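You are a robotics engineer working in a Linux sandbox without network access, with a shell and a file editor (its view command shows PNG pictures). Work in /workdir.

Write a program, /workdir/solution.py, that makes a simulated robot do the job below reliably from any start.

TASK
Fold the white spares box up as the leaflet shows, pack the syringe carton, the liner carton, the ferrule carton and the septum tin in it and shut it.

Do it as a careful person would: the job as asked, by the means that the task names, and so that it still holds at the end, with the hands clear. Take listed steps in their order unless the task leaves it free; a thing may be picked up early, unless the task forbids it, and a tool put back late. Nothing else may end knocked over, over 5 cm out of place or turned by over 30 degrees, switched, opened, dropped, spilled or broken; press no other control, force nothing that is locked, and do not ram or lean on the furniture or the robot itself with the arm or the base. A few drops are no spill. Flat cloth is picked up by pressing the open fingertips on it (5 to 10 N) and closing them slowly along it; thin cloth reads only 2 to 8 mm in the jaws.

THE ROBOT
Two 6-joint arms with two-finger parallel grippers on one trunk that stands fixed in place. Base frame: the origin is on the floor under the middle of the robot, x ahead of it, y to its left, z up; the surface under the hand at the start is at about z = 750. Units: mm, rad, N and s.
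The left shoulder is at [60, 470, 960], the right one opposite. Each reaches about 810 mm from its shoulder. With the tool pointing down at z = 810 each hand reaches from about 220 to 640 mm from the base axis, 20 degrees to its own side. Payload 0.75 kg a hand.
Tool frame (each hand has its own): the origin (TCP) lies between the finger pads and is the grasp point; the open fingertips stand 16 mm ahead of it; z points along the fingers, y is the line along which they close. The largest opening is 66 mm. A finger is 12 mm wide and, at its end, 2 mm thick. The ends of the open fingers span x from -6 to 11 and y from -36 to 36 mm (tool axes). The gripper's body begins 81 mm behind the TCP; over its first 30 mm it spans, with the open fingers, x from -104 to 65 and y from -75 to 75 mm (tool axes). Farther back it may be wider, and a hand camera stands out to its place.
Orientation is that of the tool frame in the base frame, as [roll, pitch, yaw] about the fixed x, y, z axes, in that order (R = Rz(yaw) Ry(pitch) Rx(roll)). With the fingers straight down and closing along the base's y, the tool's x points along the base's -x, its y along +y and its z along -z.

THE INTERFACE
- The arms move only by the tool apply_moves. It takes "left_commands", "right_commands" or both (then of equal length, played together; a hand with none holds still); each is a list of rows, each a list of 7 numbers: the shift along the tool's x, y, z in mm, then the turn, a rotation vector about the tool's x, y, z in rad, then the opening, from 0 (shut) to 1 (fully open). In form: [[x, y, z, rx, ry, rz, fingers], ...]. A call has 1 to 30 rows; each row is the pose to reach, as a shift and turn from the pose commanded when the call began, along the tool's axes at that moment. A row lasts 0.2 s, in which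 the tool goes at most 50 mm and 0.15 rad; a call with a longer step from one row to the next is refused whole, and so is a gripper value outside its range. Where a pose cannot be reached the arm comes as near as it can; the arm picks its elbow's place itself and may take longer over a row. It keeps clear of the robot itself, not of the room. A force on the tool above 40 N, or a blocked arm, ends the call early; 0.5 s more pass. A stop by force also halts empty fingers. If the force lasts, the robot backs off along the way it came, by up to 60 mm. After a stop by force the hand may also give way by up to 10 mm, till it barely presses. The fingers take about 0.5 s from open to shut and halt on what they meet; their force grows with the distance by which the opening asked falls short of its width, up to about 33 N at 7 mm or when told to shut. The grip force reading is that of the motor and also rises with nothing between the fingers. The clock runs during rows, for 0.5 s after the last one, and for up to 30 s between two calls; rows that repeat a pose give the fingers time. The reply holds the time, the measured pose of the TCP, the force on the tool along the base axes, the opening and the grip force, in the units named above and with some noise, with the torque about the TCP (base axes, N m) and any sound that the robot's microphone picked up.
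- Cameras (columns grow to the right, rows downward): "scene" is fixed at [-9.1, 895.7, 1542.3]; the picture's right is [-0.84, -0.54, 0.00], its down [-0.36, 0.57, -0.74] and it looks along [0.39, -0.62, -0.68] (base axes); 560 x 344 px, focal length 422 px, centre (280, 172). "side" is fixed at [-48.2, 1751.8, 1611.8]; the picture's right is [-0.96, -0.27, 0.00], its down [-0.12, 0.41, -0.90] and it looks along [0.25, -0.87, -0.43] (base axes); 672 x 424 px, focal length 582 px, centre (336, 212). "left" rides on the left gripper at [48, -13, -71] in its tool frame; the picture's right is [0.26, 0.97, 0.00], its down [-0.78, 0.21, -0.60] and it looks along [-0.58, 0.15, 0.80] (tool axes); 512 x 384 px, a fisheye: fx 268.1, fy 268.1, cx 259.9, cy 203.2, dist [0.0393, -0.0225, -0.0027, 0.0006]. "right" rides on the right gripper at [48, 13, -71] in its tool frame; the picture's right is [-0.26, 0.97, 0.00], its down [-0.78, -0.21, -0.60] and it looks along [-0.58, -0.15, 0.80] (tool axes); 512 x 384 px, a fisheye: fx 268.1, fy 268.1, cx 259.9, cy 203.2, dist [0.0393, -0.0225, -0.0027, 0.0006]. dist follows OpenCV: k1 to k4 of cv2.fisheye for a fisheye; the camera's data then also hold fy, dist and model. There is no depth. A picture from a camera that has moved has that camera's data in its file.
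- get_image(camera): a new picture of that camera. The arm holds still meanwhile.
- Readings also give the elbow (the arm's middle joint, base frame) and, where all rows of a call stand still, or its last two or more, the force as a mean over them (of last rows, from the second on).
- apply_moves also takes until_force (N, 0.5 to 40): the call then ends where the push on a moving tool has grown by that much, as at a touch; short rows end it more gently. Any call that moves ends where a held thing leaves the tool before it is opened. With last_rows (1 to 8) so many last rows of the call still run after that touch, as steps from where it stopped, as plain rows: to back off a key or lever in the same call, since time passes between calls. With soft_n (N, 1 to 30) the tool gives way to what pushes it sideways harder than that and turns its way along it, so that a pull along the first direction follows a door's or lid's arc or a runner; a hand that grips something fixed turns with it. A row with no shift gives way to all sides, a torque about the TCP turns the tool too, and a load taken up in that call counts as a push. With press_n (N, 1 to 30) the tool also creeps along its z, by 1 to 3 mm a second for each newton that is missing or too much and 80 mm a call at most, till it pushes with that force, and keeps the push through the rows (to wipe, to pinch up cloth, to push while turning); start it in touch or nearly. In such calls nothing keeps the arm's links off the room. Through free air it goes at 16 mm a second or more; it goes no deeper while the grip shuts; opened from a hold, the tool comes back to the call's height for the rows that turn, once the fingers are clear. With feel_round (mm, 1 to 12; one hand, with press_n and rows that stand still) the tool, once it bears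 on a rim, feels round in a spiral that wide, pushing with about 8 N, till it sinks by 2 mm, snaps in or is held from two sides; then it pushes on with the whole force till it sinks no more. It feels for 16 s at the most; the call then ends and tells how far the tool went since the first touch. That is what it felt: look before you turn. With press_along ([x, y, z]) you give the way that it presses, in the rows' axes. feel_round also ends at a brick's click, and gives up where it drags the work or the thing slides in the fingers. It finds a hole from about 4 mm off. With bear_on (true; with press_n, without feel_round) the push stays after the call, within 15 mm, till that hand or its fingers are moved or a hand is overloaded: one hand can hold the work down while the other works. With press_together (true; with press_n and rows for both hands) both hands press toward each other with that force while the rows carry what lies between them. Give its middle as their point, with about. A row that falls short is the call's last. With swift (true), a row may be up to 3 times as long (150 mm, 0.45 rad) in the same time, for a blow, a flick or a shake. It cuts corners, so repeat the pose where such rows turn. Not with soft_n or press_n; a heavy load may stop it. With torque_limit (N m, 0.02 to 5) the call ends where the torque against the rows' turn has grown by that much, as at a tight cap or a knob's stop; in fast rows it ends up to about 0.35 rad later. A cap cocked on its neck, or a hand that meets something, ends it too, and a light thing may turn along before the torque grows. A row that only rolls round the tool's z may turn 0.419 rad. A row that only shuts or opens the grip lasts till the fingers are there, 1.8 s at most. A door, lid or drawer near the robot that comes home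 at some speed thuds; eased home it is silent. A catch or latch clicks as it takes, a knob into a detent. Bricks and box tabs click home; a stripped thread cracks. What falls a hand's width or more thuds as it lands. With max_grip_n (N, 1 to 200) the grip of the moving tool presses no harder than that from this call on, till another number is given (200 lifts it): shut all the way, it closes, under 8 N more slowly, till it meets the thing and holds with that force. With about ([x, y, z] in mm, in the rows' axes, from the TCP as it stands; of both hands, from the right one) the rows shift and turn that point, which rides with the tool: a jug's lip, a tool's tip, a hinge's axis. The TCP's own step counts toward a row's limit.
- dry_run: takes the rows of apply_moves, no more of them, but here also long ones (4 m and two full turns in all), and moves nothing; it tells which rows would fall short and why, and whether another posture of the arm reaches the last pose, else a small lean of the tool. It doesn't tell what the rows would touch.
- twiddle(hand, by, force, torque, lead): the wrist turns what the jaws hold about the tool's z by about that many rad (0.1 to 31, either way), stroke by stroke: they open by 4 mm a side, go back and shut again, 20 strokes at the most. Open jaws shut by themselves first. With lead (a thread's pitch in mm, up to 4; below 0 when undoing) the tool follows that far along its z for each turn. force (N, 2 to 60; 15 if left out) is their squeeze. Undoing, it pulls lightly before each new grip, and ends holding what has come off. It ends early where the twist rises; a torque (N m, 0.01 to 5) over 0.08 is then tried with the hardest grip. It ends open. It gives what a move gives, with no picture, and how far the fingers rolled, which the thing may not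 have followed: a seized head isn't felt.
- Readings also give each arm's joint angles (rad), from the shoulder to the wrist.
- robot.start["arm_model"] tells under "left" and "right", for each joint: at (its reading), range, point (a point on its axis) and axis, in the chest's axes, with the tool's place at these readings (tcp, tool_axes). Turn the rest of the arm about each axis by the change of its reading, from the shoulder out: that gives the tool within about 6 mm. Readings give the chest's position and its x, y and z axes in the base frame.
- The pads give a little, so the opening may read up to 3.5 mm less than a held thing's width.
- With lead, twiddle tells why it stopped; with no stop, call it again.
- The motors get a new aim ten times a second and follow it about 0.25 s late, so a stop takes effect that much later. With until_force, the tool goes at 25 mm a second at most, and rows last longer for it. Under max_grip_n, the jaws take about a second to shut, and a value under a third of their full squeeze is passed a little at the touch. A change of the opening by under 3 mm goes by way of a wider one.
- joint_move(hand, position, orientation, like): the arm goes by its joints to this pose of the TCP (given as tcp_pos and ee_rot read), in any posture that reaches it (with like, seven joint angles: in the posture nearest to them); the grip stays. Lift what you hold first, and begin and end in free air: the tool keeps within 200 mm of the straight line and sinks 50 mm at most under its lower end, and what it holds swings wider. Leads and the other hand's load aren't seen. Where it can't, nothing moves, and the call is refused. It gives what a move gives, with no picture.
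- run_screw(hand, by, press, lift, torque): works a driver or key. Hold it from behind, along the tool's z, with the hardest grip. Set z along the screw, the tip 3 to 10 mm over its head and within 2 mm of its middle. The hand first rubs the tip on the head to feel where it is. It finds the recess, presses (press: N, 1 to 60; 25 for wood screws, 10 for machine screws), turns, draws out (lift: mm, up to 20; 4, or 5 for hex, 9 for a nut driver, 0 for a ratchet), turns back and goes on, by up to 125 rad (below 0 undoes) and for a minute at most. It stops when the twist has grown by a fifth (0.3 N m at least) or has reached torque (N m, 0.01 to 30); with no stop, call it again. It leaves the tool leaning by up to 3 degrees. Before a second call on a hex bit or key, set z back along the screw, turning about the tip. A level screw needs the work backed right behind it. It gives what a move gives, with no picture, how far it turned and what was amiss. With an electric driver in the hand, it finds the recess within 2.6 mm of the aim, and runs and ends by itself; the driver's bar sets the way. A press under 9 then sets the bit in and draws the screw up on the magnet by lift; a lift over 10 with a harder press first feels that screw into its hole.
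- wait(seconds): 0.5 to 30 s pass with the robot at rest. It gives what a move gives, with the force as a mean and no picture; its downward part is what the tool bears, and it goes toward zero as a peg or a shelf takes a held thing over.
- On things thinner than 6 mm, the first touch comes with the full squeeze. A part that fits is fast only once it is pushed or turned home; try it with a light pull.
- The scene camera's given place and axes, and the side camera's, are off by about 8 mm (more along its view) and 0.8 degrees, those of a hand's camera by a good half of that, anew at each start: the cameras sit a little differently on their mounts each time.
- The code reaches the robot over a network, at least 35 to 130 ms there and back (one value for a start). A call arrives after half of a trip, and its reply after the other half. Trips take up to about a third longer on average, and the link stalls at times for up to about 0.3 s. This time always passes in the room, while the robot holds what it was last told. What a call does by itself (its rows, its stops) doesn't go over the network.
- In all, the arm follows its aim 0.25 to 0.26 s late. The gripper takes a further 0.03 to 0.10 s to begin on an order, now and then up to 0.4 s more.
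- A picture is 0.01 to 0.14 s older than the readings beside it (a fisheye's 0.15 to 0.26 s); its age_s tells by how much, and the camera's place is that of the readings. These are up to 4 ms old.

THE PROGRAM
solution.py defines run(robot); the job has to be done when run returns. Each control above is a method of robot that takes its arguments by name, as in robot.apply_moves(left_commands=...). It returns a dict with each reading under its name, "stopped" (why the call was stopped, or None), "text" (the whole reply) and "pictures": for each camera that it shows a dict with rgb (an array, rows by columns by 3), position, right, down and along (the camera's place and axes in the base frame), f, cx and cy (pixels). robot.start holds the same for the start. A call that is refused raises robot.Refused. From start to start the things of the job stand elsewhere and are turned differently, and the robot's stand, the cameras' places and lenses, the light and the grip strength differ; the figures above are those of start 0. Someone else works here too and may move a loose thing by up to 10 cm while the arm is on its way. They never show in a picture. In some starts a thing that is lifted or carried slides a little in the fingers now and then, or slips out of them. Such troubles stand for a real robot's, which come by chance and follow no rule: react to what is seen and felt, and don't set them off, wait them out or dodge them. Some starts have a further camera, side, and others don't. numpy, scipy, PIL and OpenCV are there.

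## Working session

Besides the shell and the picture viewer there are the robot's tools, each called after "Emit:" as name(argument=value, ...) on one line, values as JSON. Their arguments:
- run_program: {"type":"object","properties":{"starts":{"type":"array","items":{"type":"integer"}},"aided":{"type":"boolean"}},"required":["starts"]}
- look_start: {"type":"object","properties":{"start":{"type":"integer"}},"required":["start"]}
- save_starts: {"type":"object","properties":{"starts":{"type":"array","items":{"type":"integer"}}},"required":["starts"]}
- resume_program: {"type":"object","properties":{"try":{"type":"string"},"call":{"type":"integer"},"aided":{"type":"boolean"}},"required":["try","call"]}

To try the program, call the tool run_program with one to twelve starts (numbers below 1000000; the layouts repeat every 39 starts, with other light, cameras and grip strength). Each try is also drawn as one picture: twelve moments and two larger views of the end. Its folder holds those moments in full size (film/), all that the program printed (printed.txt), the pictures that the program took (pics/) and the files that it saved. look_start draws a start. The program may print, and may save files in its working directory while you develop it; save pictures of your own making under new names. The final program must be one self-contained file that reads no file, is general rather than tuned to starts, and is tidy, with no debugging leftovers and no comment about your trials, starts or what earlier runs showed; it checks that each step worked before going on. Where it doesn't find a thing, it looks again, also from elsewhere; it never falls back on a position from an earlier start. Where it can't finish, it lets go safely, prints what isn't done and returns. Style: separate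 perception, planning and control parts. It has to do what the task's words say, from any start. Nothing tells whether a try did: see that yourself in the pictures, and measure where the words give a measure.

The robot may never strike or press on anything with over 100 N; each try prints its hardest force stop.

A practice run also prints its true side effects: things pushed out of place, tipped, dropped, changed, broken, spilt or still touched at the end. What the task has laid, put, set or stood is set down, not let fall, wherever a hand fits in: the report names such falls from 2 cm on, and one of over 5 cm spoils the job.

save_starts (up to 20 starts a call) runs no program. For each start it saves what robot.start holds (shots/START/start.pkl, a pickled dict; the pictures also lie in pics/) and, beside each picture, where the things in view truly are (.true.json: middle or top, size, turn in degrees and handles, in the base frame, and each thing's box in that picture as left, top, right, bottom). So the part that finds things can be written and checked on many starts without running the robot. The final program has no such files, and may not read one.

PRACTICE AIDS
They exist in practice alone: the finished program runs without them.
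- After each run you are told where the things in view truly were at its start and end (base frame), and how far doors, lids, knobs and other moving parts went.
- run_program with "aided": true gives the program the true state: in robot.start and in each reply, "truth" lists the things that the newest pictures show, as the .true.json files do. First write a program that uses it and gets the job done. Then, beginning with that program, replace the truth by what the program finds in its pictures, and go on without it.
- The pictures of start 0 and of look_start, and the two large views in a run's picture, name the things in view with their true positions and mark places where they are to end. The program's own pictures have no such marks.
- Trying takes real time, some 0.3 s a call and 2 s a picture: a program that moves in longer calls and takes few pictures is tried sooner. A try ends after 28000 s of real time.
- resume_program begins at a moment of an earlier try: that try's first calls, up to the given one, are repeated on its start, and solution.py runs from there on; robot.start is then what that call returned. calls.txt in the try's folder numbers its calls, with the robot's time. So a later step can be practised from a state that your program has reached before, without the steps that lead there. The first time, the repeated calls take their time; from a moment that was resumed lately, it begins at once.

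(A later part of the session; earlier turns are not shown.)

```bash
cd /workdir; cat new/e_bench.py new/f_plan.py new/g_arm.py
```

```text
# =====================================================================================
# Perception of the bench: its near edge, the tray and the things to pack
# =====================================================================================

TRAY_SIZE, TRAY_FLOOR = (260.0, 190.0), 4.0


class Patch:
    """An upright block on the bench: middle, turn of its long side, and length, width and height."""

    def __init__(self, middle, yaw, size, base=0.0):
        self.middle, self.yaw, self.size, self.base = vec(*middle[:2]), yaw, vec(*size), base

    @property
    def pose(self):
        return flat_pose(*self.middle, TABLE_Z + self.base, self.yaw)

    def corners(self):
        return apply(self.pose, [(a * self.size[0] / 2, b * self.size[1] / 2, 0) for a in (-1, 1) for b in (-1, 1)])

    def beyond(self, points):
        """How far points lie beyond each of the four sides."""
        local = apply(inv(self.pose), points)[:, :2]
        return np.c_[local, -local] - np.tile(self.size[:2], 2) / 2

    def gap(self, other):
        """The distance between two outlines; below zero where they overlap."""
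        return max(self.beyond(other.corners()).min(0).max(), other.beyond(self.corners()).min(0).max())

    def holds(self, other, margin=0.0):
        return self.beyond(other.corners()).max() <= -margin


class Shot:
    """A hand camera's picture with the camera's true pose."""

    def __init__(self, view, camera):
        self.view, self.camera = view, camera

    def from_above(self, image, xs, ys, height=0.0):
        """The picture as it lies on a level, one row for each x; zero where that is out of sight."""
        grid = np.dstack([*np.meshgrid(xs, ys, indexing="ij"), np.full((len(xs), len(ys)), TABLE_Z + height)])
        return self.view.sample(image.astype(np.float32), self.view.project(grid, self.camera))

    def brightness(self):
        """Brightness as a share of the bench's."""
        grey = self.view.rgb.astype(np.float32).mean(2)
        return grey / np.percentile(grey, 85)


def find_bench_edge(shot, y):
    """The x of the bench's near edge: the last straight step from dark to bright. None if there is none."""
    xs = np.arange(110, 400, 2.0)
    level = shot.from_above(shot.brightness(), xs, y + np.arange(-220, 220, 4.0))
    step = np.where((level[8:] > 0.5) & (level[:-8] > 0), np.log((level[8:] + 0.02) / (level[:-8] + 0.02)), np.nan)
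    seen = np.isfinite(step).sum(1) > 25
    rise = np.array([np.nanpercentile(row, 40) if ok else 0.0 for row, ok in zip(step, seen)])
    strong = np.flatnonzero(rise > 0.12)
    if not len(strong):
        return None
    last = strong[strong > strong[-1] - 10]
    return float(np.average(xs[last + 4], weights=rise[last]))


def find_tray(shots):
    """The dark tray, as the best fit of its outline to pictures from several places; None if none fits."""
    cell = 4.0
    xs, ys = np.arange(100, 780, cell), np.arange(-480, 400, cell)
    level = np.max([shot.from_above(shot.brightness(), xs, ys, 8.0) for shot in shots], 0)
    dark = (np.where(level < 0.45, 1.0, -1.0) * (level > 0)).astype(np.float32)
    u, v = np.meshgrid(*[np.arange(-46, 47) * cell] * 2, indexing="ij")
    best = (-np.inf,)
    for yaw in np.arange(0, 180, 2.0):
        out = np.maximum(np.abs(u * cos(yaw) + v * sin(yaw)) - TRAY_SIZE[0] / 2, np.abs(v * cos(yaw) - u * sin(yaw)) - TRAY_SIZE[1] / 2)
        rim = (-np.sign(out) * (np.abs(out) < 16)).astype(np.float32)
        score = cv2.filter2D(dark, -1, rim / np.abs(rim).sum(), borderType=cv2.BORDER_CONSTANT)
        i, j = np.unravel_index(score.argmax(), score.shape)
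        best = max(best, (float(score[i, j]), xs[i], ys[j], yaw))
    return Patch(best[1:3], best[3], (*TRAY_SIZE, 12.0)) if best[0] > 0.45 else None


# =====================================================================================
# Planning: the tool's paths, and places for the box that both arms can work at
# =====================================================================================

TIP_MIDDLE = 2.6                    # the middle of the fingertips along the tool's x
INNER, MIDDLE, OUTER = -1, 0, 1     # which fingertip a point is meant for
DECK_X, DECK_Z = 192.0, 822.0       # front and top of the robot's own deck
FREE_DEPTH = 372.0                  # from the bench's near edge to the leaflet and the glassware
SLANT = -48.0                       # the right hand's tilt at the front wall


class Step:
    """A pose for the tool to pass, with the fingers' opening in mm (None: as before).
    Where it bears on something, it is to push down with that many newtons."""

    def __init__(self, T, opening=None, push=0.0):
        self.T, self.opening, self.push = T, opening, push

    def raised(self, mm):
        return Step(pose(None, mm * Z) @ self.T, self.opening)

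    def drawn_back(self, mm):
        return Step(self.T @ pose(None, -mm * Z), self.opening)


def xz(x, z):
    return vec(x, 0, z)


def tool_pose(point, along, closing, opening=0.0, finger=MIDDLE, flip=1):
    """The pose that has a fingertip at the point; the OUTER finger is the one on the closing axis' far side."""
    z = unit(along)
    y = flip * unit(np.asarray(closing, float) - z * (z @ closing))
    R = np.c_[np.cross(y, z), y, z]
    return pose(R, np.asarray(point, float) - R @ (TIP_MIDDLE, flip * finger * opening / 2, TIP))


def spring_back(held):
    """The angle at which a crease comes to rest after it was held at an angle."""
    return 0.62 * max(held - 11.0, 0.0)


class Crease:
    """Paths in the plane across a level crease: x leads out along the flat flap and z up, from the hinge's axis.
    A tool with a positive tilt leans over the panel that the flap hangs on; lean tips it along the crease."""

    def __init__(self, floor, name, flip=1, along=0.0, lean=0.0):
        p = PANELS[name]
        across = np.cross(Z, p.outward)
        self.frame = floor @ pose(np.c_[p.outward, across, Z], p.hinge + along * across)
        self.name, self.length, self.flip, self.lean = name, p.length, flip, lean

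    @staticmethod
    def on_flap(angle, r, outside=0.0):
        return xz(r * cos(angle) + outside * sin(angle), r * sin(angle) - outside * cos(angle))

    def tool(self, point, tilt, opening=0.0, finger=MIDDLE):
        along = xz(sin(tilt), -cos(tilt)) * cos(self.lean) + Y * sin(self.lean)
        return self.frame @ tool_pose(point, along, xz(cos(tilt), sin(tilt)), opening, finger, self.flip)

    def step(self, point, tilt, opening=0.0, finger=MIDDLE, push=0.0):
        return Step(self.tool(point, tilt, opening, finger), opening, push)

    def abreast(self, point, tilt, push=0.0):
        """A step with the open fingers side by side along the crease."""
        return Step(self.frame @ tool_pose(point, xz(sin(tilt), -cos(tilt)), Y, flip=self.flip), FULL_OPENING, push)

    def fingertips(self, T, opening):
        """Where the inner and the outer fingertip of a tool's pose lie."""
        return apply(inv(self.frame) @ T, [(TIP_MIDDLE, k * self.flip * opening / 2, TIP) for k in (INNER, OUTER)])


class Grip:
    """A hold on a panel, given as the tool's pose in the blank's flat coordinates."""

    def __init__(self, floor, angles, name, held):
        self.floor, self.angles, self.name, self.held = floor, dict(angles), name, held

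    @classmethod
    def at(cls, floor, angles, name, point, along, flip):
        return cls(floor, angles, name, tool_pose((*point, CARD / 2), (*along, 0), Z, flip=flip))

    @classmethod
    def taken(cls, floor, angles, name, T):
        return cls(floor, angles, name, inv(panel_poses(floor, angles)[name]) @ T)

    def step(self, angles=None, opening=0.0, push=0.0):
        return Step(panel_poses(self.floor, {**self.angles, **(angles or {})})[self.name] @ self.held, opening, push)

    def path(self, *keys, push=0.0):
        """Steps that take the folds from their angles through each set of new ones."""
        steps, last = [], self.angles
        for key in keys:
            count = int(max(abs(key[h] - last[h]) for h in key) / 9) + 1
            steps += [self.step({**last, **{h: last[h] + t * (key[h] - last[h]) for h in key}}, 0.0, push)
                      for t in np.arange(1, count + 1) / count]
            last = {**last, **key}
        return steps


def grips_on(floor, angles, name):
    """The ways to hold an upright side, an ear, a wing or the raised lid's flap, each with its demerit."""
    panel = PANELS[name]
    s = np.sign(panel.hinge[0])
    if name.startswith("side"):
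        ways = [((s * 130, 0), (-s * cos(lean), sin(lean)), abs(lean)) for lean in (0, -15, 15)]
    elif name.startswith("ear"):
        ways = [((s * 128.5, panel.hinge[1] + 39 * panel.outward[1]), (-s, 0), 0)]
    elif name.startswith("wing"):
        ways = [((s * 125.5, 256), (-s * sin(lean), -cos(lean)), abs(lean - 20)) for lean in (0, 10, 20, 30)]
    else:
        ways = [((0, 319), (sin(lean), -cos(lean)), abs(lean)) for lean in (0, -15, 15)]
    return [(Grip.at(floor, angles, name, point, along, flip), cost) for point, along, cost in ways for flip in (1, -1)]


def front_point(front, top, inner, r, outside=0.0):
    """A point of the inner wall, r from its hinge, in the plane across the front wall's crease."""
    return (Crease.on_flap(front, PANELS["front"].length) + Crease.on_flap(front + top, PANELS["top"].length)
            + Crease.on_flap(front + top + inner, r, outside))


def hand_points(opening):
    """Points on the fingers and on the front of the gripper's body, in the tool's frame."""
    fingers = [(x, s * (opening / 2 + y), TIP - back) for s in (-1, 1)
               for x, y, back in ((TIP_MIDDLE, 1, 0), (0, 8, 20), (0, 12, 45), (0, 12, 70))]
    return np.array(fingers + [(x, y, -81) for x in (-104, -62, -20, 22, 65) for y in (-75, -38, 0, 38, 75)], float)


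def box_points(poses):
    """Points all over the box, some 20 mm apart."""
    points = []
    for name, panel in PANELS.items():
        low, high = panel.outline.min(0), panel.outline.max(0)
        grid = np.meshgrid(*[np.linspace(a, b, int((b - a) / 20) + 2) for a, b in zip(low, high)], [CARD / 2])
        points.append(apply(poses[name], np.stack(grid, -1).reshape(-1, 3)))
    return np.vstack(points)


class Workplace:
    """What stands round the box, and what follows from it for paths and places."""

    def __init__(self):
        self.edge, self.tray = DECK_X, None

    @property
    def far(self):
        return self.edge + FREE_DEPTH

    def clearance(self, arm, step):
        """How far the hand keeps from the deck, its own arm's foot and the things at the back of the bench."""
        p = apply(step.T, hand_points(step.opening or 0.0))
        deck = np.maximum(p[:, 0] - DECK_X, p[:, 2] - DECK_Z)
        foot = np.linalg.norm(p[:, :2] - arm.chain.shoulder[:2], axis=1) - 105
        back = self.far + 0.55 * (p[:, 2] - TABLE_Z) - p[:, 0]
        return min(deck.min(), foot.min(), back.min())

    def ease(self, arm, steps):
        """How comfortably an arm follows a path: up to 1, and below 0 where it cannot."""
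        q, joints, wrist = arm.posture(steps[0].T), np.pi, np.pi
        for step in steps:
            q = None if q is None else arm.eye.joints(step.T, q)
            if q is None:
                return -2.0
            joints, wrist = min(joints, arm.chain.margin(q), (q[2] - 0.35) / 2), min(wrist, abs(q[4]))
        room = min(self.clearance(arm, step) for step in steps)
        return min((joints - 0.02) / 0.25, 0.3 + wrist / 0.4, room / 15, 1.0)

    def choose(self, arm, ways, path):
        """Of some ways, each with its demerit, the one whose path suits the arm best."""
        ease, way = max(((self.ease(arm, path(way)) - cost / 100, way) for way, cost in ways), key=lambda pair: pair[0])
        if ease < -0.5:
            raise Trouble(f"the {arm.side} arm has no room for the move")
        return way

    def clear_of_tray(self, x, y, yaw, half_width, front, gap):
        """The first place from y on at which the box, reaching so far to its front, keeps a gap to the tray."""
        def footprint(y):
            return Patch(apply(flat_pose(x, y, 0, yaw), (0, (100 - front) / 2, 0)), yaw, (2 * half_width, 100 + front, 0))

        while self.tray and self.tray.gap(footprint(y)) < gap:
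            y += 2.0
        return x, y, yaw

    def place_for_first_side(self, floor):
        yaw = yaw_of(floor)
        reach = box_points(panel_poses(flat_pose(0, 0, 0, yaw), {}))[:, 0].max()
        return self.clear_of_tray(min(self.edge + 190, self.far - reach - 5), max(floor[1, 3], 280), yaw, 120, 192, 10)

    def place_for_ears(self):
        return self.clear_of_tray(np.clip(self.edge + 172, 408, self.far - 138), 295, 0.0, 110, 192, 10)

    def place_for_both_hands(self, front, gap):
        """A place as near to the right arm as the tray allows."""
        return self.clear_of_tray(max(self.edge + 118, 348), 135 + front, -10.0, 93, front, gap)


def way_through_air(arm, target, obstacles):
    """Steps to a target with the joints turning evenly, lifted where the hand would come near the box or the bench."""
    q0, q1 = arm.q_aim, arm.posture(target.T)
    if arm.chain.margin(q1) < 0.01:
        raise Trouble(f"the {arm.side} arm cannot reach {target.T[:3, 3].round()}")
    count = int(max(np.abs(q1 - q0).max() / 0.12, np.linalg.norm(target.T[:3, 3] - arm.aim.T[:3, 3]) / 18)) + 1
    poses = [arm.eye.tool(q0 + t * (q1 - q0)) for t in np.linspace(0, 1, count + 1)]
    hand, needed = hand_points(max(target.opening, arm.aim.opening)), []
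    for T in poses:
        p = apply(T, hand)
        near = np.linalg.norm(p[:, None, :2] - obstacles[None, :, :2], axis=2) < 32
        below = np.where(near, obstacles[None, :, 2] + 14, TABLE_Z + 45).max(1, initial=TABLE_Z + 45)
        needed.append(T[2, 3] + (below - p[:, 2]).max())
    needed = ndimage.maximum_filter1d(needed, 3)
    heights = np.minimum(np.maximum.accumulate(needed), np.maximum.accumulate(needed[::-1])[::-1])
    return [Step(T, arm.aim.opening if k == 0 else target.opening).raised(max(h - T[2, 3], 0.0))
            for k, (T, h) in enumerate(zip(poses, heights))] + [target]


# =====================================================================================
# Control: true poses become rows, with the joints' lag and the wanted push allowed for
# =====================================================================================

class Arm:
    """One arm. Friction keeps each joint short of its command, by an amount that is learnt on the way."""

    GIVE = vec(0, 1 / 520e3, 1 / 450e3, 0, 0, 0)    # rad per N mm

    def __init__(self, start, side, chain, eye):
        self.side, self.chain, self.eye = side, chain, eye
        self.read(start)
        self.command = chain.forward(self.q)
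        self.aim = Step(self.pose, FULL_OPENING)
        self.q_aim, self.way, self.learnt = self.q.copy(), np.zeros(6), np.zeros((2, 6))

    def read(self, reply):
        T = pose(Rotation.from_euler("xyz", reply[self.side + "_ee_rot"]).as_matrix(), reply[self.side + "_tcp_pos"])
        rough = np.array(reply[self.side + "_joint angles"])[Chain.USED]
        fine = self.chain.inverse(T, rough)
        self.q = fine if fine is not None and np.abs(fine - rough).max() < 0.02 else rough
        self.width = reply[self.side + "_grip_width"]
        self.squeeze = reply[self.side + "_gripper_force"]
        self.force, self.torque = (np.array(reply[self.side + key]) for key in ("_wrist_force", "_wrist_torque"))

    @property
    def pose(self):
        return self.eye.tool(self.q)

    def halted(self):
        """After a stop the commanded pose is the measured one."""
        self.command, self.q_aim, self.aim = self.chain.forward(self.q), self.q, Step(self.pose, self.aim.opening)

    def _shares(self):
        return np.array([1 + self.way, 1 - self.way]) / 2

    def lag(self, q):
        """By how much (rad) each joint stays off its command, for the way in which it last moved."""
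        weight = self.eye.loads(q)[0]
        usual = np.array([[-2.5, 4, -6, -3, 0, -3], [2.2, 6.5 * weight, 8, 3, 6, 3]]) / 1000
        return ((usual + self.learnt) * self._shares()).sum(0)

    def bend(self, q, step):
        """By how much (rad) the joints must be aimed beyond a step for the tool to push down there."""
        return -step.push * self.chain.jacobian(q, apply(step.T, TIP * Z))[2] * self.GIVE

    def learn(self, gain):
        self.learnt += gain * self._shares() * np.clip(self.q - self.q_aim, -0.015, 0.015)

    def posture(self, T):
        """The joints for a pose, with the forearm little rolled and the wrist off its limits; None out of reach."""
        q = self.eye.joints(T, np.zeros(6))
        if q is None:
            return None
        flipped = self.eye.joints(T, q * (1, 1, 1, 1, -1, 1) - np.pi * np.sign(q) * (0, 0, 0, 1, 0, 1))
        return max((wrap(p, 2 * np.pi) for p in (q, flipped)), key=lambda p: min(self.chain.margin(p), 0.5) - 0.25 * abs(p[3]))

    def sample(self, steps, speed, turn):
        """Steps for single rows, at speed mm and turn degrees a second at the most."""
        rows, last = [], self.aim
        for step in steps:
            opening = last.opening if step.opening is None else step.opening
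            move = to_six(inv(last.T) @ step.T)
            shift = np.linalg.norm(step.T[:3, 3] - last.T[:3, 3]) + 0.4 * abs(step.push - last.push)
            seconds = max(shift / speed, np.degrees(np.linalg.norm(move[3:])) / turn)
            n = max(1, int(np.ceil(seconds / 0.2 - 1e-6)))
            rows += [Step(blend(last.T, step.T, t), opening if opening == 0 else last.opening + t * (opening - last.opening),
                          last.push + t * (step.push - last.push)) for t in np.arange(1, n + 1) / n]
            last = rows[-1]
        return rows

    def commands(self, steps):
        """The poses to command and the openings, one for each step."""
        planned, q = [], self.q_aim
        for step in steps:
            q = self.eye.joints(step.T, q)
            if self.chain.margin(q) < 0.01:
                raise Trouble(f"the {self.side} arm cannot reach {step.T[:3, 3].round()}")
            planned.append(q)
        out = []
        for step, q in zip(steps, planned):
            self.way = np.clip(self.way + (q - self.q_aim) / 0.0015, -1, 1)
            if step.push > 2:
                self.way[1] = 1
            out.append((self.chain.forward(q - self.lag(q) + self.bend(q, step)), step.opening))
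            self.q_aim, self.aim = q, step
        return out


class Robot:
    """Both arms and their cameras."""

    def __init__(self, robot):
        self.robot = robot
        chains = {side: Chain(robot.start, side) for side in ("left", "right")}
        self.tracker = Tracker(chains)
        self.arms = {side: Arm(robot.start, side, chains[side], self.tracker.eyes[side]) for side in chains}
        self.left, self.right = self.arms["left"], self.arms["right"]
        self.reply, self.clicks = robot.start, 0

    def _took(self, reply):
        self.reply = reply
        self.clicks += sum(line.count("click") for line in reply["text"].split("\n") if line.startswith("heard"))
        for arm in self.arms.values():
            arm.read(reply)

    def _play(self, plans, carrying=False, **options):
        """Sends each arm's commanded poses, in calls of at most 30 rows. Card that leaves the jaws ends a call,
        and the rest is then sent anew; that is trouble only while something is carried."""
        length = max(len(p) for p in plans.values())
        rows = self._rows({arm: p + p[-1:] * (length - len(p)) for arm, p in plans.items()})
        while True:
            total = len(next(iter(rows.values())))
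            n = -(-total // -(-total // 30))
            call = {arm.side + "_commands": [[*map(float, to_six(inv(arm.command) @ T)), float(np.clip(w / FULL_OPENING, 0, 1))]
                                             for T, w in r[:n]] for arm, r in rows.items()}
            self._took(self.robot.apply_moves(**call, **options))
            stopped = self.reply["stopped"]
            if stopped and (carrying or "left the tool" not in stopped):
                for arm in self.arms.values():
                    arm.halted()
                raise Trouble(stopped)
            if stopped:
                n = max(0, int(re.search(r"row (\d+)", stopped + " row 1").group(1)) - 2)
                for arm in self.arms.values():
                    rows.setdefault(arm, [(arm.command, arm.aim.opening)] * total)
                    arm.command = arm.chain.forward(arm.q)
                rows = self._rows({arm: r[n:] for arm, r in rows.items()})
                continue
            for arm, r in rows.items():
                arm.command = r[n - 1][0]
            for line in self.reply["text"].split("\n"):
                if "out of reach" in line:
                    raise Trouble(line)
            if n == total:
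                break
            rows = {arm: r[n:] for arm, r in rows.items()}
        for arm in plans:
            arm.q_aim = arm.chain.inverse(arm.chain.forward(arm.q_aim), arm.q)

    @staticmethod
    def _rows(plans):
        """Splits commanded poses into steps that are short enough for a row."""
        rows = {arm: [] for arm in plans}
        for k in range(len(next(iter(plans.values())))):
            before = {arm: p[k - 1][0] if k else arm.command for arm, p in plans.items()}
            moves = [to_six(inv(before[arm]) @ p[k][0]) for arm, p in plans.items()]
            n = int(max(max(np.linalg.norm(m[:3]) / 46, np.linalg.norm(m[3:]) / 0.14) for m in moves)) + 1
            for arm, p in plans.items():
                rows[arm] += [(blend(before[arm], p[k][0], t), p[k][1]) for t in np.arange(1, n + 1) / n]
        return rows

    def move(self, arm, steps, speed=150, turn=35, rest=0, **options):
        self.move_both({arm: steps}, speed, turn, rest, **options)

    def move_both(self, paths, speed=150, turn=35, rest=0, late=False, **options):
        """With late, the fingers get their orders a row later, and so keep in step with the slower arm."""
        plans = {}
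        for arm, steps in paths.items():
            rows = arm.sample(steps, speed, turn)
            if late:
                rows = [Step(now.T, before.opening, now.push) for before, now in zip([arm.aim] + rows, rows)] + rows[-1:]
            plans[arm] = arm.commands(rows + rows[-1:] * rest)
        self._play(plans, **options)

    def travel(self, arm, steps, speed=200, turn=38, rest=1, **options):
        """A move that ends in free air, where the joints' lag shows."""
        self.move(arm, steps, speed, turn, rest, **options)
        arm.learn(0.5)

    def go(self, arm, step):
        """Goes to a step through free air, over the box."""
        self.travel(arm, way_through_air(arm, step, box_points(self.tracker.poses())), speed=220, turn=40)

    def press(self, arm, step, force, push):
        """Pushes down on something, harder until the force is felt. step gives the step for a push."""
        self.move(arm, [step(push)], speed=25, rest=1)
        for _ in range(4):
            if arm.force[2] > force - 2:
                break
            push += min(force - arm.force[2], 8)
            self.move(arm, [step(push)], speed=25, rest=1)
        return push

    def open(self, arm, opening, rest=2):
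        """Moves the fingers alone."""
        self.move(arm, [Step(arm.aim.T, opening, arm.aim.push)], rest=rest)

    def wait(self, seconds):
        self._took(self.robot.wait(seconds=seconds))

    def jump(self, arm, T):
        """Goes to a pose by the joints, which also makes the commanded pose known."""
        q = arm.eye.joints(T, arm.q)
        arm.command = arm.chain.forward(q)
        self._took(self.robot.joint_move(hand=arm.side, position=arm.command[:3, 3].tolist(),
                                         orientation=Rotation.from_matrix(arm.command[:3, :3]).as_euler("xyz").tolist(),
                                         like=np.insert(q, 2, 0.0).tolist()))
        arm.q_aim, arm.aim = q, Step(T, arm.aim.opening)

    def picture(self, arm):
        return View(self.robot.get_image(camera=arm.side)["pictures"][arm.side])

    def shot(self, arm):
        view = self.picture(arm)
        return Shot(view, self.tracker.camera(view, arm.side, arm.q))
```

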